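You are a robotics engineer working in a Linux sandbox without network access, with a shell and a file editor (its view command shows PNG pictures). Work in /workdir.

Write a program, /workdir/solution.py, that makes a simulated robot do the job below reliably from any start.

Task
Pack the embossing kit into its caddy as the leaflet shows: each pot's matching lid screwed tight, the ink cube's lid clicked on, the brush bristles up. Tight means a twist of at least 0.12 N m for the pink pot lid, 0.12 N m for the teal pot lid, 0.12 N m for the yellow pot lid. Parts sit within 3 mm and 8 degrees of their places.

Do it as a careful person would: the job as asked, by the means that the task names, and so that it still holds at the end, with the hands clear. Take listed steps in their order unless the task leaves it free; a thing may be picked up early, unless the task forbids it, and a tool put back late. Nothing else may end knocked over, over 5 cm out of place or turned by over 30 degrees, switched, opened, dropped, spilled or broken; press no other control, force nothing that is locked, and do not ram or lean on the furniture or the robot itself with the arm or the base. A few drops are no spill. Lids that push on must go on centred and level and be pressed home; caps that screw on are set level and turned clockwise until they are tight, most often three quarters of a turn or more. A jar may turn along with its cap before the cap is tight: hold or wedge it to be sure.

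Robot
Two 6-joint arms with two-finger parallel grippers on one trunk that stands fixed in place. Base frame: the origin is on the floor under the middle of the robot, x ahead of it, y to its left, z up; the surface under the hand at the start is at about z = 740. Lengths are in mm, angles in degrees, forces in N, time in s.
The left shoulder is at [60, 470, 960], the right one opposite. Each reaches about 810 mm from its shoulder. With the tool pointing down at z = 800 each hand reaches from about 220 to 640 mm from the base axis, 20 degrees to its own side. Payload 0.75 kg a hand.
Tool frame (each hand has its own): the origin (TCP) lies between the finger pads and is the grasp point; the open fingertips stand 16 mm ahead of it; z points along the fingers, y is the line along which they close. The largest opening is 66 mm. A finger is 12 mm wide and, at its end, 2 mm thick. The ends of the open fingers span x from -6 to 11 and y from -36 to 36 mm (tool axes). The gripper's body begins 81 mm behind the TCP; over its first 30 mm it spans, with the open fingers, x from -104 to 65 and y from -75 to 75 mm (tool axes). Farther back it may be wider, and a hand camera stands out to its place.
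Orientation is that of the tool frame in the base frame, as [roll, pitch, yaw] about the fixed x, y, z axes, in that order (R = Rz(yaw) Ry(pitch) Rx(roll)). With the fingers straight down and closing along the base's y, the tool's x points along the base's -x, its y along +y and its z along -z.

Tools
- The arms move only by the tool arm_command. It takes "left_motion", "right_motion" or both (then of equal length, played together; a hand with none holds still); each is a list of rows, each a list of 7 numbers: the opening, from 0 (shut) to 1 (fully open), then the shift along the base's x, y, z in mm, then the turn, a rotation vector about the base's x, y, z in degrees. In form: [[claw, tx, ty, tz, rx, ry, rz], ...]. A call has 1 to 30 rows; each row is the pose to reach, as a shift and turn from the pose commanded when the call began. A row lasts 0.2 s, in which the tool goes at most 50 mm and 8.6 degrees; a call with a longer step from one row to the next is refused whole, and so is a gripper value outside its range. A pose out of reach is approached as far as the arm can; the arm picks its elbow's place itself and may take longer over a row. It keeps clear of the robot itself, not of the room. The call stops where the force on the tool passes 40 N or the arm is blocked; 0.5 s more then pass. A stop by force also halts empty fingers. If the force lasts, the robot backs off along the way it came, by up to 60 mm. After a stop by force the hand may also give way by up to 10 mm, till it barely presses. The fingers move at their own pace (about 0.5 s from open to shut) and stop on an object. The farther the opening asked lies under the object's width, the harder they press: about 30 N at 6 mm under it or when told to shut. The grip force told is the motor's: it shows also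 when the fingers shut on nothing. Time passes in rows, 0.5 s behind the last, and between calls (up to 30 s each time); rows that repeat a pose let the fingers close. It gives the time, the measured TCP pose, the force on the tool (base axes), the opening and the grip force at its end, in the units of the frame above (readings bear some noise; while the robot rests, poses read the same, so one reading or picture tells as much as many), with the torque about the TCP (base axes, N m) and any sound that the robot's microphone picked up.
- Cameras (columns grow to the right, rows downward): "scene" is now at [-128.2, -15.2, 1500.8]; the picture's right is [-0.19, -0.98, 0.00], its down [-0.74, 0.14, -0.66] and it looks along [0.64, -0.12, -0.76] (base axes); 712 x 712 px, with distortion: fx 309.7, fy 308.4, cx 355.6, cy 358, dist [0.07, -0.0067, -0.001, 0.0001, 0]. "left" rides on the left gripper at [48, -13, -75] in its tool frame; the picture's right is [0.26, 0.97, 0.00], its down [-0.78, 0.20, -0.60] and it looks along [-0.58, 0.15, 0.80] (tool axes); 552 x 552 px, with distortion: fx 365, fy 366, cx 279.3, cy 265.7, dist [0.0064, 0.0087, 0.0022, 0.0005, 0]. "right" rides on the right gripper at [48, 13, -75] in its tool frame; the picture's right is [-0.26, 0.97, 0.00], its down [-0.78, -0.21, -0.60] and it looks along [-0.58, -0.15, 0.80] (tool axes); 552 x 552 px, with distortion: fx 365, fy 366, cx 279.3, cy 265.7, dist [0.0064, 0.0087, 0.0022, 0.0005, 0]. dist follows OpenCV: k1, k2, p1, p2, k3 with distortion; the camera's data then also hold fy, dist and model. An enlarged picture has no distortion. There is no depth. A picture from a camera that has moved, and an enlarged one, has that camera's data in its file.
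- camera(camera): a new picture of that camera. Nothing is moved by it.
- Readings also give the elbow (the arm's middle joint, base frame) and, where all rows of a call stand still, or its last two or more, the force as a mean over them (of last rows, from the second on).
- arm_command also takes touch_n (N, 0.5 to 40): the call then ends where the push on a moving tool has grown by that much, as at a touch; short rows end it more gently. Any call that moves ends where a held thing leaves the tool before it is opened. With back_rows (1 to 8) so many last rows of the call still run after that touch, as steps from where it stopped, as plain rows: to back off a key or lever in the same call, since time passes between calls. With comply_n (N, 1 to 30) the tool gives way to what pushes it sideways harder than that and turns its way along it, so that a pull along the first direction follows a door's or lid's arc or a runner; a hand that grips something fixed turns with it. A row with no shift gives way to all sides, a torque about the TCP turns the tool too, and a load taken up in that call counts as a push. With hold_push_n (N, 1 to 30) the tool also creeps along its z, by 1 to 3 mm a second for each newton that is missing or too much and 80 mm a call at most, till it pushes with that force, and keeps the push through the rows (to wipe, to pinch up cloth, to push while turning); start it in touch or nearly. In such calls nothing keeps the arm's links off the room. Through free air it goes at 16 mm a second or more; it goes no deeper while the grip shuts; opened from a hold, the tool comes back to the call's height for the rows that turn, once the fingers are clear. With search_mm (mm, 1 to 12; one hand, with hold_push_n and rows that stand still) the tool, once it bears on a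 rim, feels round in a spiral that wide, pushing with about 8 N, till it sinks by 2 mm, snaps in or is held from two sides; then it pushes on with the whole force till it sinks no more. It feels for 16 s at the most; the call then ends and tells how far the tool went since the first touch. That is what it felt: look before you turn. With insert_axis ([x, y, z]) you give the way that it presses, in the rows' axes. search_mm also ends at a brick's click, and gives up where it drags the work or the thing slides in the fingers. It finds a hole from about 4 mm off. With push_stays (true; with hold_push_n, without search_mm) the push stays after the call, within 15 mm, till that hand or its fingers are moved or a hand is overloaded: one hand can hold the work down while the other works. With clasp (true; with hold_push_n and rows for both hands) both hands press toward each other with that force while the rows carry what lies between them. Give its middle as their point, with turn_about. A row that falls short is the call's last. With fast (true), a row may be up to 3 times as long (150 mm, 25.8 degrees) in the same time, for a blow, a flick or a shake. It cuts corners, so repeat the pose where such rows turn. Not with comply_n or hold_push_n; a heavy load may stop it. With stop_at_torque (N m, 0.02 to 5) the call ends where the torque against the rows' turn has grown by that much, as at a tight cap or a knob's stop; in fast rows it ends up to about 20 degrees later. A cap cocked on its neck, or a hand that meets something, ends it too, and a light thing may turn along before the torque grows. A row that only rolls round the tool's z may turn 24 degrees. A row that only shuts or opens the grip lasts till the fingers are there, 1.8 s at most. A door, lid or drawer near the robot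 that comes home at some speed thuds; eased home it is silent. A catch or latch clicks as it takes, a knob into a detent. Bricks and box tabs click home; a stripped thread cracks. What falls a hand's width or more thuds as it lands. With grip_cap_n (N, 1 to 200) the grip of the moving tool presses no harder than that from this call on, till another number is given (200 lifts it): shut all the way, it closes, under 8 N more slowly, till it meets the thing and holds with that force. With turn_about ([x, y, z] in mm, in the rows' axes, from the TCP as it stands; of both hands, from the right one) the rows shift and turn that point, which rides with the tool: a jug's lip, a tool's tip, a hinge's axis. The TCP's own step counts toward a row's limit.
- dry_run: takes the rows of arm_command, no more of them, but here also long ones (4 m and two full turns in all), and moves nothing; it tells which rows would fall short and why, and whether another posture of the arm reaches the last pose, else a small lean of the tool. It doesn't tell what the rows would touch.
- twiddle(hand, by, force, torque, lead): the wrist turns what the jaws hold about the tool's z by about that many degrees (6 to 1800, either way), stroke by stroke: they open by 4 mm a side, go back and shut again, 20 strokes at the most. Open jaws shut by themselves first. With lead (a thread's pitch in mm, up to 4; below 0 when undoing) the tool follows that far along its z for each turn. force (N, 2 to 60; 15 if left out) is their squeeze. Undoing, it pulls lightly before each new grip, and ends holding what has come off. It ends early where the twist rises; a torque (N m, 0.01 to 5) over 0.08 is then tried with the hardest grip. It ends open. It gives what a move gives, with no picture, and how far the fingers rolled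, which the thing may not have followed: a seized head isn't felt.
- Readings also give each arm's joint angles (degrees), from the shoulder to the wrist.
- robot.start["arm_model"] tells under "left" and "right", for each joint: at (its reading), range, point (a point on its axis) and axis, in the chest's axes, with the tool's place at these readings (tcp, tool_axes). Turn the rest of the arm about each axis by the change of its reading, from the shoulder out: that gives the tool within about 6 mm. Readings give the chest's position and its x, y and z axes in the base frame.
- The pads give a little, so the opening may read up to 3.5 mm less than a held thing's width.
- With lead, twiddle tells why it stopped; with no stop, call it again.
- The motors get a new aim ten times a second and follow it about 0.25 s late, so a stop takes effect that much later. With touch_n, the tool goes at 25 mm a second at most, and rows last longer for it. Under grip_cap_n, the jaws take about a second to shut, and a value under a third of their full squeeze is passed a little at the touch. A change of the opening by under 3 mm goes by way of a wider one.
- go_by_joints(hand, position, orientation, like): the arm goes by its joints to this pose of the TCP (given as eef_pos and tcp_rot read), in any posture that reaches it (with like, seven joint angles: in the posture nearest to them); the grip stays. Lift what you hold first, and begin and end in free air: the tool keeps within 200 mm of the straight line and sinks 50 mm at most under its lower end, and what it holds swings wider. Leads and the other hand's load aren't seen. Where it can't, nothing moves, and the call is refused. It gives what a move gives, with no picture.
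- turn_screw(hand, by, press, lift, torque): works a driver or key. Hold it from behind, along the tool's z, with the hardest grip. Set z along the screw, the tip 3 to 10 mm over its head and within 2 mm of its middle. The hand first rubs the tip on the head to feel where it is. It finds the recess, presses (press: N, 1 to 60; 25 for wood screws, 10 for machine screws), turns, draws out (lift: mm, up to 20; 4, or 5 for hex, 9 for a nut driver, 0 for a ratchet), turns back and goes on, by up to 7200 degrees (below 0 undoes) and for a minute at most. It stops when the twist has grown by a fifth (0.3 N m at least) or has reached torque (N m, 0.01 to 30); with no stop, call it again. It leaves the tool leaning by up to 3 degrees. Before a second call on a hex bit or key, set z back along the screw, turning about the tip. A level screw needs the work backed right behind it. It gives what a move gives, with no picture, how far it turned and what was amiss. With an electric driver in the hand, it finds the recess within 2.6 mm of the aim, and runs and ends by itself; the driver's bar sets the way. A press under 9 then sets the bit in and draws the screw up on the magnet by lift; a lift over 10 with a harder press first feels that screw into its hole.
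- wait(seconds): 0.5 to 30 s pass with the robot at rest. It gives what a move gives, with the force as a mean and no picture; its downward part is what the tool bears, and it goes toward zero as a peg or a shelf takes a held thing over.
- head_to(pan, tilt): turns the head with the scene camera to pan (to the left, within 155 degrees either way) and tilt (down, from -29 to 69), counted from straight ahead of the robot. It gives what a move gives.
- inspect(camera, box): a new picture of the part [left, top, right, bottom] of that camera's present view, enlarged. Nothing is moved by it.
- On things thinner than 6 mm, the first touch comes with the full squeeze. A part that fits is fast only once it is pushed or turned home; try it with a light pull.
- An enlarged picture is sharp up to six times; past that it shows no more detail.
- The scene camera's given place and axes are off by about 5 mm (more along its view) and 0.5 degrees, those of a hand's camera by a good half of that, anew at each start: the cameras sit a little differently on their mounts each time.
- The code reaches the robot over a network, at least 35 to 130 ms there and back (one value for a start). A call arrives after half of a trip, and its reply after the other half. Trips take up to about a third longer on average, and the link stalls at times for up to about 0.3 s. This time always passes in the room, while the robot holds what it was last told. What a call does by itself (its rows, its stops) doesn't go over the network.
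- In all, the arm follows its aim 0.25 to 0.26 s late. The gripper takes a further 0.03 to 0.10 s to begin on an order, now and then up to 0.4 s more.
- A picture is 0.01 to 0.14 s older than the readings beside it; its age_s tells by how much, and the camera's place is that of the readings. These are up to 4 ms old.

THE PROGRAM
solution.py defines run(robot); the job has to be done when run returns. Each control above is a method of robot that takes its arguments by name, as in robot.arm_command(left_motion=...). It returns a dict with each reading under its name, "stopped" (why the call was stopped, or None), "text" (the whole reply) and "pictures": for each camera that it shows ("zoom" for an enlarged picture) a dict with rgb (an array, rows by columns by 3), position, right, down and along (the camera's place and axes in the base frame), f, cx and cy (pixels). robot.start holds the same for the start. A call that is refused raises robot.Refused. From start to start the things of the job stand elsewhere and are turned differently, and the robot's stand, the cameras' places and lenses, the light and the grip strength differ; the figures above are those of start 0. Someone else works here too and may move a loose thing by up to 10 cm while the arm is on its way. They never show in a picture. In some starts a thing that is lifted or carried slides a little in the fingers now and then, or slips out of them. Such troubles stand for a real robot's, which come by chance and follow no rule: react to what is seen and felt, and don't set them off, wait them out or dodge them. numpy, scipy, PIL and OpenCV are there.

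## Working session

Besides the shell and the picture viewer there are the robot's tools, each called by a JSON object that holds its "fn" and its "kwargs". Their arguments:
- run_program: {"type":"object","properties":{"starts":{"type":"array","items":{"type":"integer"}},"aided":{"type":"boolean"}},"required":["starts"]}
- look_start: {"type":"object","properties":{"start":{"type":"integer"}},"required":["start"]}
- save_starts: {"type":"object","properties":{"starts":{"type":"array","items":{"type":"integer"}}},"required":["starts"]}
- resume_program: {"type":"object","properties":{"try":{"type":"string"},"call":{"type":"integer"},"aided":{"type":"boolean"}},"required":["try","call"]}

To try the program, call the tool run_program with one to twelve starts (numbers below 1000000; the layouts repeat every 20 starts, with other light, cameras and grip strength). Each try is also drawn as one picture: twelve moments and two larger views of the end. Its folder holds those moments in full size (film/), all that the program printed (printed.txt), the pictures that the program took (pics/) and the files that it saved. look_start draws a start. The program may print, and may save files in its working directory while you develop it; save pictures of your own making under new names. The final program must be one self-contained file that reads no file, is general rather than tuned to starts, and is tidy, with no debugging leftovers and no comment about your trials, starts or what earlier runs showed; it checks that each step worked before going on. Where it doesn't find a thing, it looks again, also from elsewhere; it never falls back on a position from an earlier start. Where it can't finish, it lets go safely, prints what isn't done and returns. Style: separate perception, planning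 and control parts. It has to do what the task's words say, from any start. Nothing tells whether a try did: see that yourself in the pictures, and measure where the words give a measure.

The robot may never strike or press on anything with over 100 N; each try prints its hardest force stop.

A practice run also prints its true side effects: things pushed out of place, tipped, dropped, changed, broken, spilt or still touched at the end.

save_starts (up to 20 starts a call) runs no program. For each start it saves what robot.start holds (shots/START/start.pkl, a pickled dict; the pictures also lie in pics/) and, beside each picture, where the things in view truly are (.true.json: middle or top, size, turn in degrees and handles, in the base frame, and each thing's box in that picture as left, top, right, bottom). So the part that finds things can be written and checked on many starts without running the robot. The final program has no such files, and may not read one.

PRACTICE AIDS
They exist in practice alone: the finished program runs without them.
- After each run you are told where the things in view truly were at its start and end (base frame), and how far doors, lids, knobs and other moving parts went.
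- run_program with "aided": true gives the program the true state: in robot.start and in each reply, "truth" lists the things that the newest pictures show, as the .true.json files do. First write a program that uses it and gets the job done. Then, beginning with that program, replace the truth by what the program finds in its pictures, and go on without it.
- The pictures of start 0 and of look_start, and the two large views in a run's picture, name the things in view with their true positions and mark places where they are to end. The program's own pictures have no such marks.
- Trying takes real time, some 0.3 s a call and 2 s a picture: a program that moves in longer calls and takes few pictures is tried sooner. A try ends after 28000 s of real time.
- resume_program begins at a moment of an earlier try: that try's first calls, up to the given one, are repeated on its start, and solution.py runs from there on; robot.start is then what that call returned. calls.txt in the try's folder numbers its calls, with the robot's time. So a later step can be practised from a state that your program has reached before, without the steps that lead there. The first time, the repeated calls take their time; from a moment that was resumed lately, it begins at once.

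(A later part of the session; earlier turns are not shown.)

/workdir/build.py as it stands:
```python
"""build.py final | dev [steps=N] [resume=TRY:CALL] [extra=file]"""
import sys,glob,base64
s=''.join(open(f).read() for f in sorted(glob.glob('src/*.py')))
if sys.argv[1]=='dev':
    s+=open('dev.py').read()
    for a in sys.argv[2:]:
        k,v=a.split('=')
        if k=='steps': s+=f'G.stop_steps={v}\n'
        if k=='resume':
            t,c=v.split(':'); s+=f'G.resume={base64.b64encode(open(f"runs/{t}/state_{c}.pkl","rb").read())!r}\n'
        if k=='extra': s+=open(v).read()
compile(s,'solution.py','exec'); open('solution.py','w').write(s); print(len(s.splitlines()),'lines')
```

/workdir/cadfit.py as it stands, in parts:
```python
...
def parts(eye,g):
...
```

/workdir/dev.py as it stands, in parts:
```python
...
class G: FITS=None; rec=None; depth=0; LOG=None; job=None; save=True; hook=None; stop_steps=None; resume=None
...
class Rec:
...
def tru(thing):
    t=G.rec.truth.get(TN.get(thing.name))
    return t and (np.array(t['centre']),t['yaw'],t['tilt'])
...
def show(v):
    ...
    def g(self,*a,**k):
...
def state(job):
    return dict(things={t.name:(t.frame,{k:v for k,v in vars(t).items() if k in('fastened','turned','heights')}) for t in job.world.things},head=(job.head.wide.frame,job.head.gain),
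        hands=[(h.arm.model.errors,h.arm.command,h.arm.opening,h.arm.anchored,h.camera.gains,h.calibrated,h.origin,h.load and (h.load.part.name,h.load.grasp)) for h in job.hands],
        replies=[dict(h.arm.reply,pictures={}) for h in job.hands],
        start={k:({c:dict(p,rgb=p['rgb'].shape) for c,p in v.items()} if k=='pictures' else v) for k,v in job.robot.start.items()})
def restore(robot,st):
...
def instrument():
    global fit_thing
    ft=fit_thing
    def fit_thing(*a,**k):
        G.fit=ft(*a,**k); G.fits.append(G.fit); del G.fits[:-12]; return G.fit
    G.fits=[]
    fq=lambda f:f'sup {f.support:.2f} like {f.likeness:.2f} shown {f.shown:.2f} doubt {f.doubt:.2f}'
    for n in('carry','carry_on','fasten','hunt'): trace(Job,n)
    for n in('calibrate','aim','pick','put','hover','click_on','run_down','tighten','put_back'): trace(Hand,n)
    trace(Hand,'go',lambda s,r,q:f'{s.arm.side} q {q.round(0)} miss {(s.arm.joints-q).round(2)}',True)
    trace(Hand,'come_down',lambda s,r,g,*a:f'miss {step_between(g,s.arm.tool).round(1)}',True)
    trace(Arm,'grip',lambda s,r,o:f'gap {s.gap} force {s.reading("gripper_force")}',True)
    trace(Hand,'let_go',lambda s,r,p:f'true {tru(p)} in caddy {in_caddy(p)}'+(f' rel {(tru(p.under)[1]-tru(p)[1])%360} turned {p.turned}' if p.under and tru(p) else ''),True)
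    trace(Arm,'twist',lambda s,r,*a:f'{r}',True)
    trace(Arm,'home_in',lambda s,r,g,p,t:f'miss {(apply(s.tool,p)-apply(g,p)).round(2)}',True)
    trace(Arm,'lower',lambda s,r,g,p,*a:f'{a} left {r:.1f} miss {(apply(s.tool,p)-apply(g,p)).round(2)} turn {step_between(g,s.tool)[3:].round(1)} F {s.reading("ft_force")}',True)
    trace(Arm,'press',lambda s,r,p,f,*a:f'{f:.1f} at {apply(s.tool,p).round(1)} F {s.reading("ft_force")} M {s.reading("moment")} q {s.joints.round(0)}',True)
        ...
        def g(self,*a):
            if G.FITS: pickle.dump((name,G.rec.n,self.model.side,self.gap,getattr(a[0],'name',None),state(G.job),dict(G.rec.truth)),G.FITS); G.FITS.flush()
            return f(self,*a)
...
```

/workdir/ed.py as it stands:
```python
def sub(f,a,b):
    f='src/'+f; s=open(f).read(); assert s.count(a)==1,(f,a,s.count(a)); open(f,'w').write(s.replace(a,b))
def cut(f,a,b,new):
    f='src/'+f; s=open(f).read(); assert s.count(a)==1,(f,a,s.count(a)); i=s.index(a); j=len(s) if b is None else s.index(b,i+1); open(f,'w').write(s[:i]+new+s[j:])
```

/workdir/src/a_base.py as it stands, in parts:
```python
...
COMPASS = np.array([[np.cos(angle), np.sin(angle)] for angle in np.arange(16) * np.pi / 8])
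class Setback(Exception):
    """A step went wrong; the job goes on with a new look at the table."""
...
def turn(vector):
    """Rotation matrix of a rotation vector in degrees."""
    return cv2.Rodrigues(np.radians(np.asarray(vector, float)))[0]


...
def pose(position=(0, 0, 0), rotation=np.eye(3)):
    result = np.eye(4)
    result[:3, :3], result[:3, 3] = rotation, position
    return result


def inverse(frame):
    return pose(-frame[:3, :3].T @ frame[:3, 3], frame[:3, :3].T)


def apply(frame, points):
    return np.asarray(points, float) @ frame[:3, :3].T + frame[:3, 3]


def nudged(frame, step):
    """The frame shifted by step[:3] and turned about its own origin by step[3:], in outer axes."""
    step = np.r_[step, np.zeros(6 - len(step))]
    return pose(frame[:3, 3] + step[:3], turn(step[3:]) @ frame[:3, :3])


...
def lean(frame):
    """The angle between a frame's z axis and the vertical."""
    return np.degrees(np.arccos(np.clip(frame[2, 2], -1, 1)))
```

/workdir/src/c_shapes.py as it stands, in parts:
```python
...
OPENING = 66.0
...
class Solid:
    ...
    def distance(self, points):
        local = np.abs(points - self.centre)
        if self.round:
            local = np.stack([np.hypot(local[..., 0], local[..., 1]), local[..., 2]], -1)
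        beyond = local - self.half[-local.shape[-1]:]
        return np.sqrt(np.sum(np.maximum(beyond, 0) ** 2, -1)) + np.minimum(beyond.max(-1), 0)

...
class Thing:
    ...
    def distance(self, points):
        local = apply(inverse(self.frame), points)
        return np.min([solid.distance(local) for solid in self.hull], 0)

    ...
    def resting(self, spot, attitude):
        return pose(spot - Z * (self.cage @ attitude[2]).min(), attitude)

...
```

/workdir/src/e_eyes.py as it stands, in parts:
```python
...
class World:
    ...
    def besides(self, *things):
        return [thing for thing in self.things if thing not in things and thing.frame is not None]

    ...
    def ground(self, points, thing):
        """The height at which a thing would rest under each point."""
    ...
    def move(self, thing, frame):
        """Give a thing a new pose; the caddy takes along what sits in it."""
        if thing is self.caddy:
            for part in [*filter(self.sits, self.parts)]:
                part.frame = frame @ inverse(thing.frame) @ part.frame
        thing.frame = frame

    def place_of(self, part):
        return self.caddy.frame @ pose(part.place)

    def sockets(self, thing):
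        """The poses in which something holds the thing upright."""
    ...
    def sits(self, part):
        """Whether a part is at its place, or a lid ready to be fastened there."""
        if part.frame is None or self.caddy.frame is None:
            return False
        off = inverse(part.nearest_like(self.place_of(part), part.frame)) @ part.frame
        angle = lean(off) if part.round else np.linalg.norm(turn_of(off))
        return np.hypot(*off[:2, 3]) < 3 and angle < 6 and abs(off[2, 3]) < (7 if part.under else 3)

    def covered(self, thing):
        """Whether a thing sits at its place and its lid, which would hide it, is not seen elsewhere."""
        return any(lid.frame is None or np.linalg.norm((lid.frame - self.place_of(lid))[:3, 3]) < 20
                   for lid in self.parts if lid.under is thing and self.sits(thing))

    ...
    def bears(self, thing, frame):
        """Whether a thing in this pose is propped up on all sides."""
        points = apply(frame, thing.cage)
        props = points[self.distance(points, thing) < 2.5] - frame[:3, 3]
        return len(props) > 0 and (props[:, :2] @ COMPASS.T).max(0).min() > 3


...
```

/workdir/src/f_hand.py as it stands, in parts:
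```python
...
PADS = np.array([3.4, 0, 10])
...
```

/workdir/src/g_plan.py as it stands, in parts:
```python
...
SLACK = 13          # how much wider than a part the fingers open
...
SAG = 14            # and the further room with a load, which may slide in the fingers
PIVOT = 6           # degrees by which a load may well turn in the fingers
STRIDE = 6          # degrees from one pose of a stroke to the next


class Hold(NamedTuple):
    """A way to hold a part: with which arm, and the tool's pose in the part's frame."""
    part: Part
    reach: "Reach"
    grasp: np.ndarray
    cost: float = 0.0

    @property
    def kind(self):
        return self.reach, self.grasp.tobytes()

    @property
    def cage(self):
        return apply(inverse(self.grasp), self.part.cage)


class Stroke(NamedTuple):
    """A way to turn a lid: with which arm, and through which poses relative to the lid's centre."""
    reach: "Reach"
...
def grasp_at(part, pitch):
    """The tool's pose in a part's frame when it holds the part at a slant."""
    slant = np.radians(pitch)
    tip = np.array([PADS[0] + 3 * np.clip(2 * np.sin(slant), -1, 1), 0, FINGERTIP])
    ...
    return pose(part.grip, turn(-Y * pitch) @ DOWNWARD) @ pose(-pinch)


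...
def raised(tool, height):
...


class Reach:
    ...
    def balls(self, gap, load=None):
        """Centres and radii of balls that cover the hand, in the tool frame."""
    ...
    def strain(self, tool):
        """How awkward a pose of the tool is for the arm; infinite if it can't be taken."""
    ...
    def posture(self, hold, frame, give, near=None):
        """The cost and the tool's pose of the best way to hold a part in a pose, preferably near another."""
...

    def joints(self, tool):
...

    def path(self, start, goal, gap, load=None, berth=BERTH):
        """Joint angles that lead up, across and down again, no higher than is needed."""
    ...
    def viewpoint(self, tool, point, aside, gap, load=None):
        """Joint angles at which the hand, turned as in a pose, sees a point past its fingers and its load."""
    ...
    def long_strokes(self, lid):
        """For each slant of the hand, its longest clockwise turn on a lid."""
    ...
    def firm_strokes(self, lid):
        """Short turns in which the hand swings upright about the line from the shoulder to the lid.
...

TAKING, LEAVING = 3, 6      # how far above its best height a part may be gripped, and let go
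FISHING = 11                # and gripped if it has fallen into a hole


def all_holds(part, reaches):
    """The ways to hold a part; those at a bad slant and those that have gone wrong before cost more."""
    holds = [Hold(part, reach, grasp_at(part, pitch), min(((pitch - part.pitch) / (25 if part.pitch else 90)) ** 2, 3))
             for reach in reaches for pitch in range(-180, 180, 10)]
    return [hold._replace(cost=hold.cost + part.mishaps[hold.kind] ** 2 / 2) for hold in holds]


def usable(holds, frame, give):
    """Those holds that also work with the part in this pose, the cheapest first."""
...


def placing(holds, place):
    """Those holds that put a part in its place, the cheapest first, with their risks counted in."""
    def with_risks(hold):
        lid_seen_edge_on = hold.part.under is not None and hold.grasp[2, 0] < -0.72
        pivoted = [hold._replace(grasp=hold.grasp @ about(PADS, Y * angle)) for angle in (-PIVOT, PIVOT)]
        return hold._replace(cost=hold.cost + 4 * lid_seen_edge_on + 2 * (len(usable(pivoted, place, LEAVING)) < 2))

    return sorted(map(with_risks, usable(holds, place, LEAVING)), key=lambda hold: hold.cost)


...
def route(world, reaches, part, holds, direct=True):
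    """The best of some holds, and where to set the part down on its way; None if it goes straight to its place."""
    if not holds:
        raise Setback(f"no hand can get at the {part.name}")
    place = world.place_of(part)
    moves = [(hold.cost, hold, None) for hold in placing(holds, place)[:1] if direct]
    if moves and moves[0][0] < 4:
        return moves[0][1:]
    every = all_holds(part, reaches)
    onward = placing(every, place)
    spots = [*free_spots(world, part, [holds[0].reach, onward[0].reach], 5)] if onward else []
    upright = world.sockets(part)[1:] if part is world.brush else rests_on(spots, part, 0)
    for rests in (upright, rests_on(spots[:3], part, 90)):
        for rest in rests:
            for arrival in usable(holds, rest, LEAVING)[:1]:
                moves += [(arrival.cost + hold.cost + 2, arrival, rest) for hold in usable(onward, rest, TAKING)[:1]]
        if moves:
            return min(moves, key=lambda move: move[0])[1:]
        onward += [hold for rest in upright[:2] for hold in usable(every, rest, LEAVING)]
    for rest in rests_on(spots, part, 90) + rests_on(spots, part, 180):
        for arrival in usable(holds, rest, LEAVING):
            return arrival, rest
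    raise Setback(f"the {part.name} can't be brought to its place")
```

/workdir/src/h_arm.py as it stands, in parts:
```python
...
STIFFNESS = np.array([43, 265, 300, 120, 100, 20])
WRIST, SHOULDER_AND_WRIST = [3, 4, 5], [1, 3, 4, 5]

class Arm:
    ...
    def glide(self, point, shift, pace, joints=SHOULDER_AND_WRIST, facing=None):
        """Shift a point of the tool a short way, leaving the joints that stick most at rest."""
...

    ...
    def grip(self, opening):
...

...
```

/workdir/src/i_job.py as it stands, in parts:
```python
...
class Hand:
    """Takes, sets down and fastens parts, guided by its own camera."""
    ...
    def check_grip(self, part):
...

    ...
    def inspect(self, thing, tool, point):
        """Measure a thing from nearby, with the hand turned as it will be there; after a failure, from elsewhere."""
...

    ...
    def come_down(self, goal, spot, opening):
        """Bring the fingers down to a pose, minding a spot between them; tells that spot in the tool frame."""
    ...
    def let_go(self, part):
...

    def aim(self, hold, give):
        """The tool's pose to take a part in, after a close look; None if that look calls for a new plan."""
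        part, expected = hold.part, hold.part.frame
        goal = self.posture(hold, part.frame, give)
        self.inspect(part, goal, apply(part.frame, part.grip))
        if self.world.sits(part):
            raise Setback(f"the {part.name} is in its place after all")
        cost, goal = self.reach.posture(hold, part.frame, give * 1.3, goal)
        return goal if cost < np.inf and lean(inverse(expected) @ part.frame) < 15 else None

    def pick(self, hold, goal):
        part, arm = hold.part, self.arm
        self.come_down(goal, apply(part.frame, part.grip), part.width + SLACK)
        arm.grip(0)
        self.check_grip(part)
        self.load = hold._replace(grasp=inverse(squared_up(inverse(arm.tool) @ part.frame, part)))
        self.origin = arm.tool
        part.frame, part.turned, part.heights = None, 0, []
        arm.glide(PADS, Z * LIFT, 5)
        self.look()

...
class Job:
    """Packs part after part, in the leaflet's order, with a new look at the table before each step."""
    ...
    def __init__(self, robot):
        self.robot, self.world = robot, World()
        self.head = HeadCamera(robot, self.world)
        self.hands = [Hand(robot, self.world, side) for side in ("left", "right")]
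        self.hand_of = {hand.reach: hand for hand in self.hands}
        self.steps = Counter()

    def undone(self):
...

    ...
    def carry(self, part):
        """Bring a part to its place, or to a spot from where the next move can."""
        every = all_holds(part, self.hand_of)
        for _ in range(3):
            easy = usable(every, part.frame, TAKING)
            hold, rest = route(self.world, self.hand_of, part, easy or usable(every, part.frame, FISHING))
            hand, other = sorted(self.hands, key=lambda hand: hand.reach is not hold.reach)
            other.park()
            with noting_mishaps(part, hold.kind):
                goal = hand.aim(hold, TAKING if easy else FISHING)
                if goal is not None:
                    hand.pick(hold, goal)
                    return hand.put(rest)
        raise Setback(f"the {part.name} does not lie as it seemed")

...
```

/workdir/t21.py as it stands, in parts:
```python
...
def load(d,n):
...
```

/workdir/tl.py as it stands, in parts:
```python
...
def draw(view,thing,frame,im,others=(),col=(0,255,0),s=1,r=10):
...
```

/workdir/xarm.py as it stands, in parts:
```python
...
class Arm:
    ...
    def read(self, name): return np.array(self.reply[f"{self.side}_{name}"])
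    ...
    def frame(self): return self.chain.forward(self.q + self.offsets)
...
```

```bash
cd /workdir && python build.py dev && cat > t24.py <<'EOF'
"""t24.py N : random caddy poses; can every step be planned?"""
import os; os.environ['OMP_NUM_THREADS']='1'
exec(open('replay.py').read())
from multiprocessing import Pool
G.LOG=open('/dev/null','w'); G.save=False
def pitch(g): return -round(np.degrees(np.arctan2(g[2,0],-g[2,2])))
D=[x.split('/')[1] for a in('056','057') for x in sorted(glob.glob(f'runs/{a}*'))]
def one(seed):
    rng=np.random.default_rng(seed); d=D[seed%len(D)]
    ns=sorted(int(f.split('_')[-1][:-4]) for f in glob.glob(f'runs/{d}/state_*.pkl'))
    st=pickle.load(open(f'runs/{d}/state_{ns[1]}.pkl','rb'))
    class Rb: start=st['replies'][0]
    job=restore(Rb,st); w=job.world; RS=list(job.hand_of); out=[]
    for p in w.parts:
        if p is not w.brush: p.frame=None
    while True:
        f=pose(apply(w.board.frame,[rng.uniform(-100,100),rng.uniform(-130,130),15.5]),turn(Z*rng.uniform(0,360)))
        if np.abs(apply(inverse(w.board.frame)@f,w.caddy.cage)[:,0]).max()<160: break
    w.caddy.frame=f
    for p in w.parts[:-1]:
        while True:
            s=w.board.frame[:3,3]+[rng.uniform(-165,165),rng.uniform(-100,400)*(-1 if p.under else 1),0]; s[2]=w.ground(s[None],p)[0]
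            f=p.resting(s,turn(Z*rng.uniform(0,360))@turn(Y*90*(p in w.pots and rng.random()<.1)))
            if s[2]<750 and w.distance(apply(f,p.cage),w.board,table=False).min()>15 and w.bears(p,f): break
        p.frame=f
    for p in w.parts:
        o=[p.name]; bad=False
        try:
            for _ in range(5):
                if w.sits(p): break
                e=all_holds(p,RS); h,rest=route(w,RS,p,usable(e,p.frame,TAKING)); r=h.reach
                a=r.posture(h,p.frame,TAKING)[1]; q=r.viewpoint(a,apply(p.frame,p.grip),0,66); r.path(r.parked,q,66); r.path(q,r.joints(raised(a,14)),66)
                at=p.frame[:3,3]; p.frame=None
                b=r.posture(h,w.place_of(p) if rest is None else rest,LEAVING)[1]
                q=r.viewpoint(b,apply(w.place_of(p),p.foot+Z*p.entry),0,p.width,h) if rest is None else r.joints(raised(b,p.entry+10))
                r.path(r.joints(raised(a,24)),q,p.width,h,24); r.path(q,r.joints(raised(b,p.entry+10)),p.width,h,24)
                o.append('%s%d>%s(%.1f)'%(r.model.side[0].upper(),pitch(h.grasp),'place' if rest is None else round(lean(rest)),h.cost))
                bad|=h.cost>4.5 or (rest is not None and lean(rest)>5)
                p.frame=w.place_of(p) if rest is None else rest
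            else: o.append('LOOP'); bad=True
            if p in w.lids:
                L=sorted((s for r in RS for s in r.long_strokes(p)),key=lambda s:s.cost); F=sorted((s for r in RS for s in r.firm_strokes(p)),key=lambda s:s.cost)
                o.append('long %s firm %s'%(L and (pitch(L[0].tools[0]),6*len(L[0].tools)-6),F and (pitch(F[0].tools[-1]),round(F[0].cost,1))))
                bad|=not L or not F or pitch(F[0].tools[-1])>35 or len(L[0].tools)<6
        except Setback as e: o.append(f'FAIL {e} {p.frame is not None and p.frame[:3,3].round()}'); bad=True
        p.frame=w.place_of(p)
        if bad: out.append(' '.join(o)+f' @{p.frame[:2,3].round()}')
    f=w.caddy.frame
    return f'{seed} caddy {f[:2,3].round()} {np.degrees(np.arctan2(f[1,0],f[0,0])):.0f}: '+' | '.join(out) if out else None
if __name__=='__main__':
    with Pool(2) as p:
        for o in p.imap(one,range(int(sys.argv[1]),int(sys.argv[2]))):
            if o: print(o,flush=True)
EOF
time timeout 560 python t24.py 0 80
```

```text
2120 lines
6 caddy [ 416. -214.] 133: yellow lid FAIL no hand can get at the yellow lid [ 564. -212.  746.] @[ 346. -184.]
8 caddy [414.  97.] 115: brush R50>place(5.5) @[415. 174.]
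13 caddy [ 491. -179.] -32: pink pot FAIL no hand can get at the pink pot [628.  -7. 760.] @[ 448. -115.] | teal lid FAIL no hand can get at the teal lid [ 619. -280.  746.] @[ 508. -153.]
15 caddy [ 390. -103.] 124: yellow pot L90>90(1.4) L-40>place(2.7) @[325. -62.]
22 caddy [ 411. -221.] 32: yellow pot R110>90(2.5) R-40>place(2.7) @[ 454. -157.]
24 caddy [423. -40.] -153: teal lid FAIL no hand can get at the teal lid [ 309. -272.  746.] @[437. -68.]
28 caddy [519.  70.] -84: yellow lid R40>place(2.7) long (30, 24) firm (35, np.float64(2.7)) @[557.   4.]
29 caddy [474.  23.] 8: teal lid FAIL no hand can get at the teal lid [ 304. -189.  746.] @[470.  54.] | yellow lid R40>place(5.7) long (20, 48) firm (25, np.float64(0.9)) @[539.  64.]
34 caddy [429. -27.] -76: ink cube lid FAIL no hand can get at the ink cube lid [ 240. -224.  746.] @[389.  -0.]
35 caddy [466. -14.] -23: teal pot L50>place(4.9) @[478.  14.]
42 caddy [ 476. -250.] -9: yellow lid FAIL no hand can get at the yellow lid [ 290. -120.  746.] @[ 550. -230.]
44 caddy [477. 104.] 148: ink cube FAIL no hand can get at the ink cube [590. -12. 763.] @[525. 113.]
50 caddy [ 405. -116.] 40: pink pot L100>90(2.1) R-40>place(2.7) @[ 331. -137.]
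53 caddy [ 522. -104.] 108: yellow pot L50>place(7.8) @[470. -47.] | teal lid FAIL no hand can get at the teal lid [ 318. -362.  746.] @[ 492. -114.]
54 caddy [ 415. -131.] 164: ink cube lid FAIL no hand can get at the ink cube lid [554.  67. 746.] @[ 458. -109.]
55 caddy [ 361. -116.] 79: pink lid FAIL no hand can get at the pink lid [287.  65. 746.] @[ 317. -178.]
56 caddy [526.  25.] 85: ink cube FAIL the ink cube can't be brought to its place [427. 167. 763.] @[555. -14.] | ink cube lid R20>0(1.3) L40>place(9.4) @[555. -14.] | brush R50>90(3.0) R50>90(2.4) R50>90(2.4) R50>90(2.4) R50>90(2.4) LOOP @[565.  91.]
58 caddy [398.  70.] 88: yellow lid FAIL no hand can get at the yellow lid [ 284. -125.  746.] @[370. 141.]
59 caddy [515.  18.] 42: teal lid FAIL no hand can get at the teal lid [657. -44. 746.] @[494.  41.]
60 caddy [ 416. -148.] 20: yellow lid FAIL no hand can get at the yellow lid [ 603. -162.  746.] @[471. -95.]
61 caddy [374. -29.] -118: ink cube lid FAIL no hand can get at the ink cube lid [ 326. -463.  746.] @[362.  18.]
63 caddy [ 428. -154.] 71: ink cube lid FAIL no hand can get at the ink cube lid [ 284. -198.  746.] @[ 447. -199.]
64 caddy [468. -13.] -78: ink cube lid FAIL no hand can get at the ink cube lid [ 299. -244.  746.] @[428.  15.]
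67 caddy [ 383. -172.] -175: yellow lid FAIL no hand can get at the yellow lid [ 551. -175.  746.] @[ 316. -209.]
69 caddy [437. -15.] -49: ink cube lid FAIL no hand can get at the ink cube lid [ 540. -368.  746.] @[389. -10.]
70 caddy [408.  40.] 116: yellow lid FAIL no hand can get at the yellow lid [ 290. -146.  746.] @[349.  90.]
72 caddy [391. 104.] 83: pink lid FAIL no hand can get at the pink lid [ 612. -120.  746.] @[352.  38.] | brush R50>place(5.1) @[432. 170.]
75 caddy [ 390. -134.] -89: pink pot L80>90(1.0) L40>place(2.6) @[420. -63.]
77 caddy [509. -62.] 88: yellow lid FAIL no hand can get at the yellow lid [ 298. -381.  746.] @[481.   9.]
real	6m0.170s
user	11m52.046s
sys	0m0.808s
```

```bash
cd /workdir && cp -r src src_bak_060 && cat > /tmp/e.py <<'EOF'
from ed import *
sub('g_plan.py','''PIVOT = 6           # degrees by which a load may well turn in the fingers
''','''PIVOT = 6           # degrees by which a load may well turn in the fingers
SKEW = 22           # degrees by which the closing fingers may have to turn a square part
''')
sub('g_plan.py','''STRIDE = 6          # degrees from one pose of a stroke to the next
''','''STRIDE = 6          # degrees from one pose of a stroke to the next
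DRAW = 35           # how far the caddy may be drawn nearer
AWKWARD = 6         # the cost of placing a part from which that is done
TAKING, LEAVING = 3, 6      # how far above its best height a part may be gripped, and let go
FISHING = 11                # and gripped if it has fallen into a hole
''')
sub('g_plan.py','''TAKING, LEAVING = 3, 6      # how far above its best height a part may be gripped, and let go
FISHING = 11                # and gripped if it has fallen into a hole


def all_holds''','''def all_holds''')
sub('g_plan.py','''    cost: float = 0.0

    @property
    def kind(self):
        return self.reach, self.grasp.tobytes()
''','''    cost: float = 0.0
    give: float = TAKING
    skew: float = 0.0

    @property
    def kind(self):
        return self.reach, self.grasp.tobytes()

    @property
    def gripped(self):
        """The part's pose once the fingers have closed on it."""
        return self.part.frame @ pose(rotation=turn(Z * self.skew))
''')
sub('g_plan.py','''def placing(holds, place):''','''def taking(part, reaches):
    """The holds that take a part from where it lies; if need be they grip it higher, or askew."""
    for give, skew in ((TAKING, 0), (FISHING, 0), (TAKING, SKEW), (TAKING, -SKEW)):
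        holds = [hold._replace(give=give, skew=skew) for hold in all_holds(part, reaches)]
        holds = usable(holds, holds[0].gripped, give)
        if holds:
            return holds
    raise Setback(f"no hand can get at the {part.name}")


def placing(holds, place):''')
sub('g_plan.py','''    if not holds:
        raise Setback(f"no hand can get at the {part.name}")
    place = world.place_of(part)
''','''    place = world.place_of(part)
''')
s=open('src/g_plan.py').read()
s+='''

def placing_cost(world, reaches, part):
    """The least cost of putting a part in its place; if it has a stand, with a hold that works there too."""
    holds = all_holds(part, reaches)
    for stand in world.sockets(part)[1:]:
        holds = usable(holds, stand, TAKING)
    return min((hold.cost for hold in placing(holds, world.place_of(part))), default=np.inf)


def caddy_draw(world, reaches, part):
    """If a part's place is hard to reach: a hold on a pot in the caddy, and the shift of it that helps most."""
    caddy, start, riders = world.caddy, world.caddy.frame, [*filter(world.sits, world.parts)]
    least, best = placing_cost(world, reaches, part), None
    if least < AWKWARD:
        return None
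    for shift in DRAW * COMPASS[COMPASS[:, 0] < 0.1]:
        world.move(caddy, nudged(start, shift))
        room = world.distance(apply(caddy.frame, caddy.cage), world.board, caddy, *riders).min()
        cost = placing_cost(world, reaches, part) + 1 if room > 4 and world.bears(caddy, caddy.frame) else np.inf
        if cost < least:
            least, best = cost, np.r_[shift, 0]
    world.move(caddy, start)
    handles = [top for top in (*world.pots, *world.lids)
               if top in riders and (top.fastened if top.under else not world.covered(top))]
    holds = [hold for top in handles for hold in usable(all_holds(top, reaches), top.frame, TAKING)]
    return (min(holds, key=lambda hold: hold.cost), best) if holds and best is not None else None
'''
open('src/g_plan.py','w').write(s)
sub('i_job.py','''    def aim(self, hold, give):''','''    def aim(self, hold):''')
sub('i_job.py','''        goal = self.posture(hold, part.frame, give)
        self.inspect(part, goal, apply(part.frame, part.grip))''','''        goal = self.posture(hold, hold.gripped, hold.give)
        self.inspect(part, goal, apply(part.frame, part.grip))''')
sub('i_job.py','''self.reach.posture(hold, part.frame, give * 1.3, goal)''','''self.reach.posture(hold, hold.gripped, hold.give * 1.3, goal)''')
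sub('i_job.py','''    def pick(self, hold, goal):
        part, arm = hold.part, self.arm
        self.come_down(goal, apply(part.frame, part.grip), part.width + SLACK)
        arm.grip(0)
        self.check_grip(part)
''','''    def seize(self, hold, goal):
        part = hold.part
        self.come_down(goal, apply(part.frame, part.grip), OPENING if hold.skew else part.width + SLACK)
        self.arm.grip(0)
        self.check_grip(part)

    def draw_caddy(self, hold, shift):
        """Slide the caddy over the board, by a pot that stands in it."""
        part = hold.part
        goal = self.posture(hold, part.frame, TAKING)
        self.inspect(part, goal, part.frame[:3, 3])
        self.seize(hold, self.posture(hold, part.frame, TAKING, goal))
        self.arm.glide(PADS, shift + 2 * Z, 2, WHOLE_ARM)
        self.world.move(self.world.caddy, nudged(self.world.caddy.frame, shift))
        self.let_go(part)

    def pick(self, hold, goal):
        part, arm = hold.part, self.arm
        self.seize(hold, goal)
''')
sub('h_arm.py','''WRIST, SHOULDER_AND_WRIST = [3, 4, 5], [1, 3, 4, 5]''','''WRIST, SHOULDER_AND_WRIST, WHOLE_ARM = [3, 4, 5], [1, 3, 4, 5], [0, 1, 2, 3, 4, 5]''')
sub('i_job.py','''        every = all_holds(part, self.hand_of)
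        for _ in range(3):
            easy = usable(every, part.frame, TAKING)
            hold, rest = route(self.world, self.hand_of, part, easy or usable(every, part.frame, FISHING))
''','''        draw = not self.caddy_drawn and caddy_draw(self.world, self.hand_of, part)
        if draw:
            self.caddy_drawn = True
            return self.hand_of[draw[0].reach].draw_caddy(*draw)
        for _ in range(3):
            hold, rest = route(self.world, self.hand_of, part, taking(part, self.hand_of))
''')
sub('i_job.py','''hand.aim(hold, TAKING if easy else FISHING)''','''hand.aim(hold)''')
sub('i_job.py','''        self.steps = Counter()
''','''        self.steps, self.caddy_drawn = Counter(), False
''')
EOF
PYTHONPATH=. python /tmp/e.py && sed -i "s/for n in('calibrate','aim',/for n in('calibrate','draw_caddy','aim',/" dev.py && python build.py dev && cat tl.py && cat x/fault.py && python - <<'EOF'
s=open('/workdir/t24.py').read()
s=s.replace("e=all_holds(p,RS); h,rest=route(w,RS,p,usable(e,p.frame,TAKING)); r=h.reach","""dr=not job.caddy_drawn and caddy_draw(w,RS,p)
                if dr: job.caddy_drawn=bad=True; w.move(w.caddy,nudged(w.caddy.frame,dr[1])); o.append(f'DRAW {show(dr[0])} {dr[1].round()}')
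                h,rest=route(w,RS,p,taking(p,RS)); r=h.reach
                if h.skew: bad=True; o.append(f'SKEW {p.frame[:3,3].round()}')""")
s=s.replace("a=r.posture(h,p.frame,TAKING)","a=r.posture(h,h.gripped,h.give)")
s=s.replace("rng.uniform(-165,165)","rng.uniform(-175,175)").replace("and w.bears(p,f): break","and w.bears(p,f) and w.board.distance(apply(f,p.cage)+Z*.6).min()>0: break")
s=s.replace("range(int(sys.argv[1]),int(sys.argv[2]))","eval(sys.argv[1])")
s=s.replace("        if np.abs(apply(inverse(w.board.frame)@f,w.caddy.cage)[:,0]).max()<160: break","        if np.abs(apply(inverse(w.board.frame)@f,w.caddy.cage)[:,0]).max()<160 and (seed<1000 or np.hypot(f[0,3]-60,f[1,3]+470)>650 or rng.random()<.002): break")
open('/workdir/t24.py','w').write(s)
EOF
time timeout 500 python t24.py "[56,*range(1000,1030)]"
```

```text
2179 lines
import glob,time,sys,pickle
for _f in sorted(glob.glob('src/*.py')): exec(compile(open(_f).read(),_f,'exec'))
from rec import load
np.set_printoptions(precision=2,suppress=True,linewidth=200)
TN={'caddy':'kit caddy','board':'embossing kit project board','leaflet':'embossing kit leaflet','basket':'shirt basket','brush stand':'brush stand','brush':'dusting brush','ink cube':'mini ink cube','ink cube lid':'ink cube lid'}
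for c in POWDERS: TN[c+' pot']=c+' powder pot'; TN[c+' lid']=c+' pot lid'
def canvas(view,s=1): return cv2.resize(np.clip(view.rgb,0,255).astype('u1')[:,:,::-1].copy(),None,fx=s,fy=s,interpolation=cv2.INTER_CUBIC)
def draw(view,thing,frame,im,others=(),col=(0,255,0),s=1,r=10):
    e=in_view(view,frame,thing.edges(apply(inverse(frame),view.eye)),others)
    for u in view.pixels(apply(frame,e[:,:3])): cv2.circle(im,tuple(((u+.5)*s*16-8).astype(int).tolist()),r,col,-1,cv2.LINE_AA,4)
PAL=np.array([[0,0,255],[180,60,230],[150,150,0],[0,220,255],[0,0,0],[255,255,255],[150,150,150],[20,40,90],[50,80,200],[110,160,200],[140,110,70],[0,80,0]],'u1')

# ---- fault injection: the fingers open for a moment while a part is carried
_send=Arm.send; _F={'rng':None,'plan':{}}; P_DROP=0.6
def _send2(self,steps,**options):
    if _F['rng'] is None: _F['rng']=np.random.default_rng(int(abs(self.robot.start['pictures']['scene']['position'][0])*10)+globals().get('SEED',0))
    rng=_F['rng']; hand=next(h for h in G.job.hands if h.arm is self)
    if hand.load and self.opening==0:
        part=hand.load.part
        if part not in _F['plan']: _F['plan'][part]=int(rng.choice([1,2,2,2,3])) if rng.random()<globals().get('P_OF',{}).get(part.name,P_DROP) else 0
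        _F['plan'][part]-=1
        if _F['plan'][part]==0:
            k=int(rng.integers(len(steps)//4,max(len(steps)-2,len(steps)//4+1)))
            rows=[[min((part.width+8)/OPENING,1) if k<=i<k+3 and i<len(steps)-1 else 0.0,*map(float,s)] for i,s in enumerate(steps)]
            self.reply=self.robot.arm_command(**{f'{self.side}_motion':rows},**options)
            log('!! INJECTED drop of',part.name,'row',k,'of',len(steps),tru(part)); print('injected',part.name)
            if self.reply['stopped']: raise Setback(self.reply['stopped'])
            return
    return _send(self,steps,**options)
Arm.send=_send2
56 caddy [526.  25.] 85: ink cube FAIL the ink cube can't be brought to its place [372.  49. 763.] @[555. -14.] | ink cube lid L40>place(10.2) @[555. -14.] | brush R50>90(3.0) R50>90(2.4) R50>90(2.4) R50>90(2.4) R50>90(2.4) LOOP @[565.  91.]
1008 caddy [493.  25.] 91: ink cube L0>0(0.1) R30>place(5.0) @[527. -10.]
1010 caddy [447.  91.] -79: pink pot L-90>90(1.1) L-50>0(2.7) L0>place(0.0) @[464. 166.]
1013 caddy [465.  79.] -67: pink lid FAIL no hand can get at the pink lid [588.  50. 755.] @[467. 155.]
1024 caddy [511.  40.] 77: ink cube FAIL the ink cube can't be brought to its place [322. 327. 763.] @[535.  -3.] | ink cube lid R30>place(4.8) @[535.  -3.] | brush R60>place(10.8) @[559. 101.]
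real	5m2.408s
user	9m22.039s
sys	0m0.627s
```

```bash
cd /workdir && python - <<'EOF'
s=open('/workdir/t24.py').read()
s=s.replace("        p.frame=w.place_of(p)\n        if bad","        p.frame=w.place_of(p); p.fastened=bool(p.under)\n        if bad")
s=s.replace("        except Setback as e: o.append(f'FAIL {e} {p.frame is not None and p.frame[:3,3].round()}'); bad=True","        except Setback as e: o.append(f'FAIL {e} {p.frame is not None and p.frame[:3,3].round()}'); bad=True; pickle.dump(state(job),open(f'/tmp/f_{seed}.pkl','wb'))")
open('/workdir/t24.py','w').write(s)
EOF
time timeout 500 python t24.py "[56,1013,1024,1008]"; cat > t25.py <<'EOF'
import os; os.environ['OMP_NUM_THREADS']='1'
exec(open('replay.py').read())
st=pickle.load(open(f'/tmp/f_{sys.argv[1]}.pkl','rb'))
class Rb: start=st['replies'][0]
job=restore(Rb,st); w=job.world; RS=list(job.hand_of); p=next(p for p in w.parts if p.name==sys.argv[2])
print([(t.name,t.frame[:2,3].round()) for t in w.besides() if np.linalg.norm((t.frame-p.frame)[:2,3])<200])
for r in RS:
  for pt in range(-50,60,10):
    h=Hold(p,r,grasp_at(p,pt)); B=r.balls(p.width+SLACK); o=[]
    for l in p.likes:
        t=p.frame@l@h.grasp
        if r.strain(t)<np.inf:
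            rm=r.room([raised(t,3)],B,p)[0]; i=rm.argmin(); c=apply(raised(t,3),B[i,:3])
            o.append((round(rm[i],1),int(i),min(w.besides(p),key=lambda x:x.distance(c)).name))
    if o: print(r.model.side,pt,sorted(o)[-2:])
EOF
python t25.py 1013 "pink lid" | sed 's/np.float64//g'
```

```text
56 caddy [512.  -8.] 85: ink cube DRAW Hold(yellow lid,left,pitch -10,cost 0.1) [-13. -32.   0.] R30>place(2.6) @[542. -47.]
1013 caddy [465.  79.] -67: pink lid FAIL no hand can get at the pink lid [588.  50. 755.] @[467. 155.]
1024 caddy [487.  65.] 77: ink cube DRAW Hold(yellow lid,left,pitch -10,cost 0.1) [-25.  25.   0.] L30>place(2.5) @[511.  22.] | brush R50>90(3.1) L50>place(4.6) @[535. 125.]
1008 caddy [493.  25.] 91: ink cube L0>0(0.1) R30>place(5.0) @[527. -10.]
[('board', array([468., -50.])), ('leaflet', array([764.,  17.])), ('caddy', array([465.,  79.])), ('pink pot', array([467., 155.])), ('teal pot', array([494.,  91.])), ('yellow pot', array([521.,  26.])), ('pink lid', array([588.,  50.])), ('yellow lid', array([589., -95.]))]
left -50 [((-41.9), 55, 'caddy'), ((-19.9), 55, 'board')]
left -40 [((-16.6), 55, 'caddy'), ((-9.5), 43, 'teal pot')]
left -30 [((-12.6), 55, 'pink pot'), ((-3.4), 19, 'caddy')]
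left 30 [((-12.9), 54, 'teal pot'), ((-4.4), 22, 'caddy')]
left 40 [((-7.0), 22, 'caddy'), ((-3.4), 22, 'caddy')]
left 50 [((-14.5), 54, 'caddy'), ((-11.4), 51, 'teal pot')]
real	0m33.746s
user	1m2.077s
sys	0m0.200s
```

```bash
cd /workdir && cat > /tmp/e.py <<'EOF'
from ed import *
sub('g_plan.py','''        if holds:
            return holds
    raise Setback(f"no hand can get at the {part.name}")
''','''        if holds:
            break
    return holds
''')
sub('g_plan.py','''    place = world.place_of(part)
    moves =''','''    if not holds:
        raise Setback(f"no hand can get at the {part.name}")
    place = world.place_of(part)
    moves =''')
s=open('src/g_plan.py').read()
s=s[:s.index('def placing_cost')]+'''def effort(world, reaches, part):
    """The cost of taking a part or that of placing it, whichever is higher. The brush needs one hold for both."""
    holds = taking(part, reaches)
    onward = placing(holds if part is world.brush else all_holds(part, reaches), world.place_of(part))
    return max(ways[0].cost if ways else 4 * AWKWARD for ways in (holds, onward))


def caddy_draw(world, reaches, part):
    """If a part or its place is hard to reach: a hold on a pot in the caddy, and the shift that helps most."""
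    caddy, start, riders = world.caddy, world.caddy.frame, [*filter(world.sits, world.parts)]
    handles = [top for top in (*world.pots, *world.lids)
               if top in riders and (top.fastened if top.under else not world.covered(top))]
    if not handles or effort(world, reaches, part) < AWKWARD:
        return None

    def efforts():
        return sum(effort(world, reaches, other) for other in {part, world.brush} if other.frame is not None)

    least, best = efforts() - 1, None
    for shift in DRAW * COMPASS[COMPASS[:, 0] < 0.1]:
        world.move(caddy, nudged(start, shift))
        room = world.distance(apply(caddy.frame, caddy.cage), world.board, caddy, *riders).min()
        cost = efforts() if room > 4 and world.bears(caddy, caddy.frame) else np.inf
        if cost < least:
            least, best = cost, np.r_[shift, 0]
    world.move(caddy, start)
    holds = [hold for top in handles for hold in usable(all_holds(top, reaches), top.frame, TAKING)]
    return (min(holds, key=lambda hold: hold.cost), best) if holds and best is not None else None
'''
open('src/g_plan.py','w').write(s)
EOF
PYTHONPATH=. python /tmp/e.py && time timeout 500 python t24.py "[56,1013,1024,1008]"; cat > x/skew.py <<'EOF'

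# ---- experiment: skewed grips and a caddy draw, early in the job
_taking=taking
def taking(part,reaches):
    if not part.round and not getattr(part,'xx',0):
        for skew in (SKEW,-SKEW):
            holds=[h._replace(skew=skew) for h in all_holds(part,reaches) if 25<abs(np.degrees(np.arctan2(h.grasp[2,0],-h.grasp[2,2])))<45]
            holds=usable(holds,holds[0].gripped,TAKING)
            if holds: return holds
    return _taking(part,reaches)
_seize=Hand.seize
def seize(self,hold,goal):
    hold.part.xx=1
    try: _seize(self,hold,goal)
    finally: print('seize',show(hold),'skew',hold.skew,'gap',self.arm.gap,'width',hold.part.width,tru(hold.part))
Hand.seize=seize
_cd=caddy_draw
def caddy_draw(world,reaches,part):
    if part is world.cube:
        top=world.pots[0]
        print('caddy before',tru(world.caddy))
        return usable(all_holds(top,reaches),top.frame,TAKING)[0],np.r_[max(DRAW*COMPASS[COMPASS[:,0]<.1],key=lambda s:world.distance(apply(nudged(world.caddy.frame,s),world.caddy.cage),world.board,world.caddy,top,table=False).min()),0]
def next_part(self):
    w=self.world
    return next((p for p in (w.pots[0],w.cube,w.cube_lid) if p in self.undone() and self.steps[p]<5),None)
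Job.next_part=next_part
EOF
python build.py dev extra=x/skew.py
```

```text
56 caddy [512.  -8.] 85: ink cube DRAW Hold(yellow lid,left,pitch -10,cost 0.1) [-13. -32.   0.] R30>place(2.6) @[542. -47.]
1013 caddy [430.  79.] -67: pink lid DRAW Hold(pink pot,left,pitch 0,cost 0.0) [-35.   0.   0.] L30>place(1.9) long (0, 270) firm (15, np.float64(0.5)) @[432. 155.]
1024 caddy [476.  40.] 77: ink cube DRAW Hold(yellow lid,left,pitch -10,cost 0.1) [-35.   0.   0.] L30>place(2.6) @[500.  -3.]
1008 caddy [493.  25.] 91: ink cube L0>0(0.1) R30>place(5.0) @[527. -10.]
2210 lines
real	0m42.626s
user	1m18.714s
sys	0m0.174s
```

{"fn": "run_program", "kwargs": {"starts": [84,77,92], "aided": true}}

```text
start 84: the program ran to its end; ended at 416 s after 227 calls; force stops 0; side effects: none; picture: runs/060_start84/film.png
truly, at the start (base frame, mm): kit caddy middle [389.0, 7.0, 760.0], turned -18.0 degrees; pink powder pot middle [346.0, 259.0, 773.0], turned 163.0 degrees; teal powder pot middle [358.0, 142.0, 773.0], turned 0.0 degrees; yellow powder pot middle [467.0, 197.0, 773.0], turned -110.0 degrees; mini ink cube middle [554.0, -46.0, 763.0], turned 76.0 degrees; dusting brush middle [464.0, -339.0, 803.0], turned 92.0 degrees; pink pot lid middle [551.0, 33.0, 755.0], turned -102.0 degrees; teal pot lid middle [574.0, -119.0, 755.0], turned -108.0 degrees; yellow pot lid middle [369.0, -168.0, 755.0], turned 82.0 degrees; ink cube lid middle [331.0, -293.0, 755.0], turned -100.0 degrees; embossing kit project board middle [436.0, -25.0, 744.0], turned -88.0 degrees; brush stand middle [464.0, -339.0, 760.0], turned -88.0 degrees; embossing kit leaflet middle [744.0, -95.0, 873.0], turned -87.0 degrees
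truly, at the end (base frame, mm): kit caddy middle [366.0, 2.0, 760.0], turned -11.0 degrees; pink powder pot middle [302.0, 45.0, 780.0], turned 141.0 degrees; teal powder pot middle [358.0, 142.0, 773.0], turned 0.0 degrees; yellow powder pot middle [467.0, 197.0, 773.0], turned -110.0 degrees; mini ink cube middle [324.0, -24.0, 770.0], turned 79.0 degrees; dusting brush middle [464.0, -339.0, 803.0], turned 92.0 degrees; pink pot lid middle [551.0, 33.0, 755.0], turned -102.0 degrees; teal pot lid middle [574.0, -119.0, 755.0], turned -108.0 degrees; yellow pot lid middle [369.0, -168.0, 755.0], turned 82.0 degrees; ink cube lid middle [324.0, -24.0, 785.0], turned -101.0 degrees; brush stand middle [464.0, -339.0, 760.0], turned -88.0 degrees
seize Hold(pink pot,left,pitch 0,cost 0.1) skew 0 gap 38.3 width 40.0 (array([346., 259., 773.]), 163.0, 0)
caddy before (array([389.,   6., 760.]), -18.0, 0)
seize Hold(pink pot,left,pitch 0,cost 0.0) skew 0.0 gap 38.3 width 40.0 (array([332.,  57., 780.]), 141.0, 0)
seize Hold(ink cube,right,pitch -30,cost 2.4) skew 22 gap 39.3 width 39.0 (array([552., -47., 764.]), 96.0, 0)
Setback: the hand has no room at the ink cube
seize Hold(ink cube,right,pitch 0,cost 0.7) skew 0 gap 38.7 width 39.0 (array([ 470., -164.,  763.]), 58.0, 0)
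seize Hold(ink cube lid,right,pitch 30,cost 1.4) skew 22 gap 40.6 width 40.6 (array([ 325., -295.,  755.]), -81.0, 1)
f.attempt(self.step):
           ~~~~~~~~~~~~^^^^^^^^^^^
  File "solution.py", line 2038, in attempt
    return action()
  File "solution.py", line 2175, in step2
    log('STEP'); return step(self)
                        ~~~~^^^^^^
  File "solution.py", line 2032, in step
    self.fasten(part)
    ~~~~~~~~~~~^^^^^^
  File "solution.py", line 2113, in g
    try: r=f(self,*a,**k)
           ~^^^^^^^^^^^^^
  File "solution.py", line 2010, in fasten
    act(self.hand_of[way.reach], lid, way)
    ~~~^^^^^^^^^^^^^^^^^^^^^^^^^^^^^^^^^^^
  File "solution.py", line 2113, in g
    try: r=f(self,*a,**k)
           ~^^^^^^^^^^^^^
TypeError: Hand.click_on() takes 2 positional arguments but 3 were given

calls 227 clock 416.1 cpu 42

start 77: the program ran to its end; ended at 483 s after 248 calls; force stops 0; side effects: none; picture: runs/060_start77/film.png
truly, at the start (base frame, mm): kit caddy middle [532.0, -28.0, 760.0], turned 91.0 degrees; pink powder pot middle [573.0, 191.0, 773.0], turned -91.0 degrees; teal powder pot middle [427.0, 59.0, 773.0], turned -79.0 degrees; yellow powder pot middle [398.0, -63.0, 773.0], turned 82.0 degrees; mini ink cube middle [430.0, 257.0, 763.0], turned 147.0 degrees; dusting brush middle [457.0, -334.0, 803.0], turned 88.0 degrees; pink pot lid middle [316.0, -222.0, 755.0], turned -45.0 degrees; teal pot lid middle [545.0, -347.0, 755.0], turned 74.0 degrees; yellow pot lid middle [521.0, -198.0, 755.0], turned -84.0 degrees; ink cube lid middle [404.0, -160.0, 755.0], turned -54.0 degrees; brush stand middle [457.0, -334.0, 760.0], turned -92.0 degrees; embossing kit project board middle [451.0, -19.0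, 744.0], turned -92.0 degrees
truly, at the end (base frame, mm): kit caddy middle [537.0, 1.0, 760.0], turned 89.0 degrees; pink powder pot middle [505.0, -68.0, 780.0], turned -148.0 degrees; teal powder pot middle [427.0, 59.0, 773.0], turned -79.0 degrees; yellow powder pot middle [398.0, -63.0, 773.0], turned 82.0 degrees; mini ink cube middle [569.0, -35.0, 770.0], turned -91.0 degrees; dusting brush middle [457.0, -334.0, 803.0], turned 88.0 degrees; pink pot lid middle [316.0, -222.0, 755.0], turned -45.0 degrees; teal pot lid middle [545.0, -347.0, 755.0], turned 74.0 degrees; yellow pot lid middle [521.0, -198.0, 755.0], turned -84.0 degrees; ink cube lid middle [569.0, -35.0, 785.0], turned 179.0 degrees; brush stand middle [457.0, -334.0, 760.0], turned -92.0 degrees
Setback: the pink pot is not where it was
seize Hold(pink pot,left,pitch 0,cost 0.1) skew 0 gap 38.5 width 40.0 (array([562., 247., 773.]), -88.0, 0)
seize Hold(pink pot,right,pitch -10,cost 0.2) skew 0 gap 38.3 width 40.0 (array([343.,  24., 773.]), -133.0, 0)
caddy before (array([531., -29., 760.]), 91.0, 0)
seize Hold(pink pot,right,pitch -10,cost 0.1) skew 0.0 gap 38.5 width 40.0 (array([503., -99., 780.]), -148.0, 0)
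seize Hold(ink cube,left,pitch 30,cost 1.1) skew 22 gap 38.9 width 39.0 (array([433., 264., 764.]), 171.0, 0)
seize Hold(ink cube,right,pitch -40,cost 3.3) skew 0 gap 38.8 width 39.0 (array([345., 104., 764.]), -59.0, 0)
seize Hold(ink cube lid,right,pitch -40,cost 2.8) skew 22 gap 39.7 width 40.6 (array([ 400., -157.,  755.]), -32.0, 0)
f.attempt(self.step):
           ~~~~~~~~~~~~^^^^^^^^^^^
  File "solution.py", line 2038, in attempt
    return action()
  File "solution.py", line 2175, in step2
    log('STEP'); return step(self)
                        ~~~~^^^^^^
  File "solution.py", line 2032, in step
    self.fasten(part)
    ~~~~~~~~~~~^^^^^^
  File "solution.py", line 2113, in g
    try: r=f(self,*a,**k)
           ~^^^^^^^^^^^^^
  File "solution.py", line 2010, in fasten
    act(self.hand_of[way.reach], lid, way)
    ~~~^^^^^^^^^^^^^^^^^^^^^^^^^^^^^^^^^^^
  File "solution.py", line 2113, in g
    try: r=f(self,*a,**k)
           ~^^^^^^^^^^^^^
TypeError: Hand.click_on() takes 2 positional arguments but 3 were given

calls 248 clock 482.4 cpu 48

start 92: the program ran to its end; ended at 373 s after 183 calls; force stops 0; side effects: none; picture: runs/060_start92/film.png
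truly, at the start (base frame, mm): kit caddy middle [487.0, -75.0, 760.0], turned -90.0 degrees; pink powder pot middle [338.0, 152.0, 773.0], turned 147.0 degrees; teal powder pot middle [439.0, 225.0, 773.0], turned -140.0 degrees; yellow powder pot middle [365.0, 0.0, 773.0], turned 59.0 degrees; mini ink cube middle [595.0, 245.0, 763.0], turned -109.0 degrees; dusting brush middle [470.0, -390.0, 803.0], turned 90.0 degrees; pink pot lid middle [475.0, -250.0, 755.0], turned -151.0 degrees; teal pot lid middle [380.0, -401.0, 755.0], turned -86.0 degrees; yellow pot lid middle [369.0, -147.0, 755.0], turned 154.0 degrees; ink cube lid middle [558.0, -241.0, 755.0], turned 124.0 degrees; embossing kit project board middle [455.0, -75.0, 744.0], turned -90.0 degrees; brush stand middle [470.0, -390.0, 760.0], turned -90.0 degrees; embossing kit leaflet middle [751.0, -6.0, 873.0], turned -95.0 degrees
truly, at the end (base frame, mm): kit caddy middle [493.0, -46.0, 760.0], turned -88.0 degrees; pink powder pot middle [520.0, 26.0, 780.0], turned 82.0 degrees; teal powder pot middle [439.0, 225.0, 773.0], turned -140.0 degrees; yellow powder pot middle [365.0, 0.0, 773.0], turned 59.0 degrees; mini ink cube middle [458.0, -11.0, 770.0], turned 2.0 degrees; dusting brush middle [470.0, -390.0, 803.0], turned 90.0 degrees; pink pot lid middle [475.0, -250.0, 755.0], turned -151.0 degrees; teal pot lid middle [380.0, -401.0, 755.0], turned -86.0 degrees; yellow pot lid middle [369.0, -147.0, 755.0], turned 154.0 degrees; ink cube lid middle [458.0, -10.0, 785.0], turned -177.0 degrees; brush stand middle [470.0, -390.0, 760.0], turned -90.0 degrees
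seize Hold(pink pot,left,pitch -30,cost 1.5) skew 0 gap 38.5 width 40.0 (array([337., 153., 773.]), 147.0, 0)
caddy before (array([487., -75., 760.]), -90.0, 0)
seize Hold(pink pot,right,pitch -30,cost 0.7) skew 0.0 gap 38.6 width 40.0 (array([519.,  -6., 780.]), 82.0, 0)
seize Hold(ink cube,left,pitch -30,cost 2.3) skew 22 gap 39.4 width 39.0 (array([596., 244., 764.]), -87.0, 0)
seize Hold(ink cube lid,right,pitch -30,cost 1.5) skew 22 gap 40.2 width 40.6 (array([ 554., -237.,  755.]), 145.0, 1)
f.attempt(self.step):
           ~~~~~~~~~~~~^^^^^^^^^^^
  File "solution.py", line 2038, in attempt
    return action()
  File "solution.py", line 2175, in step2
    log('STEP'); return step(self)
                        ~~~~^^^^^^
  File "solution.py", line 2032, in step
    self.fasten(part)
    ~~~~~~~~~~~^^^^^^
  File "solution.py", line 2113, in g
    try: r=f(self,*a,**k)
           ~^^^^^^^^^^^^^
  File "solution.py", line 2010, in fasten
    act(self.hand_of[way.reach], lid, way)
    ~~~^^^^^^^^^^^^^^^^^^^^^^^^^^^^^^^^^^^
  File "solution.py", line 2113, in g
    try: r=f(self,*a,**k)
           ~^^^^^^^^^^^^^
TypeError: Hand.click_on() takes 2 positional arguments but 3 were given

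calls 183 clock 372.6 cpu 36
```

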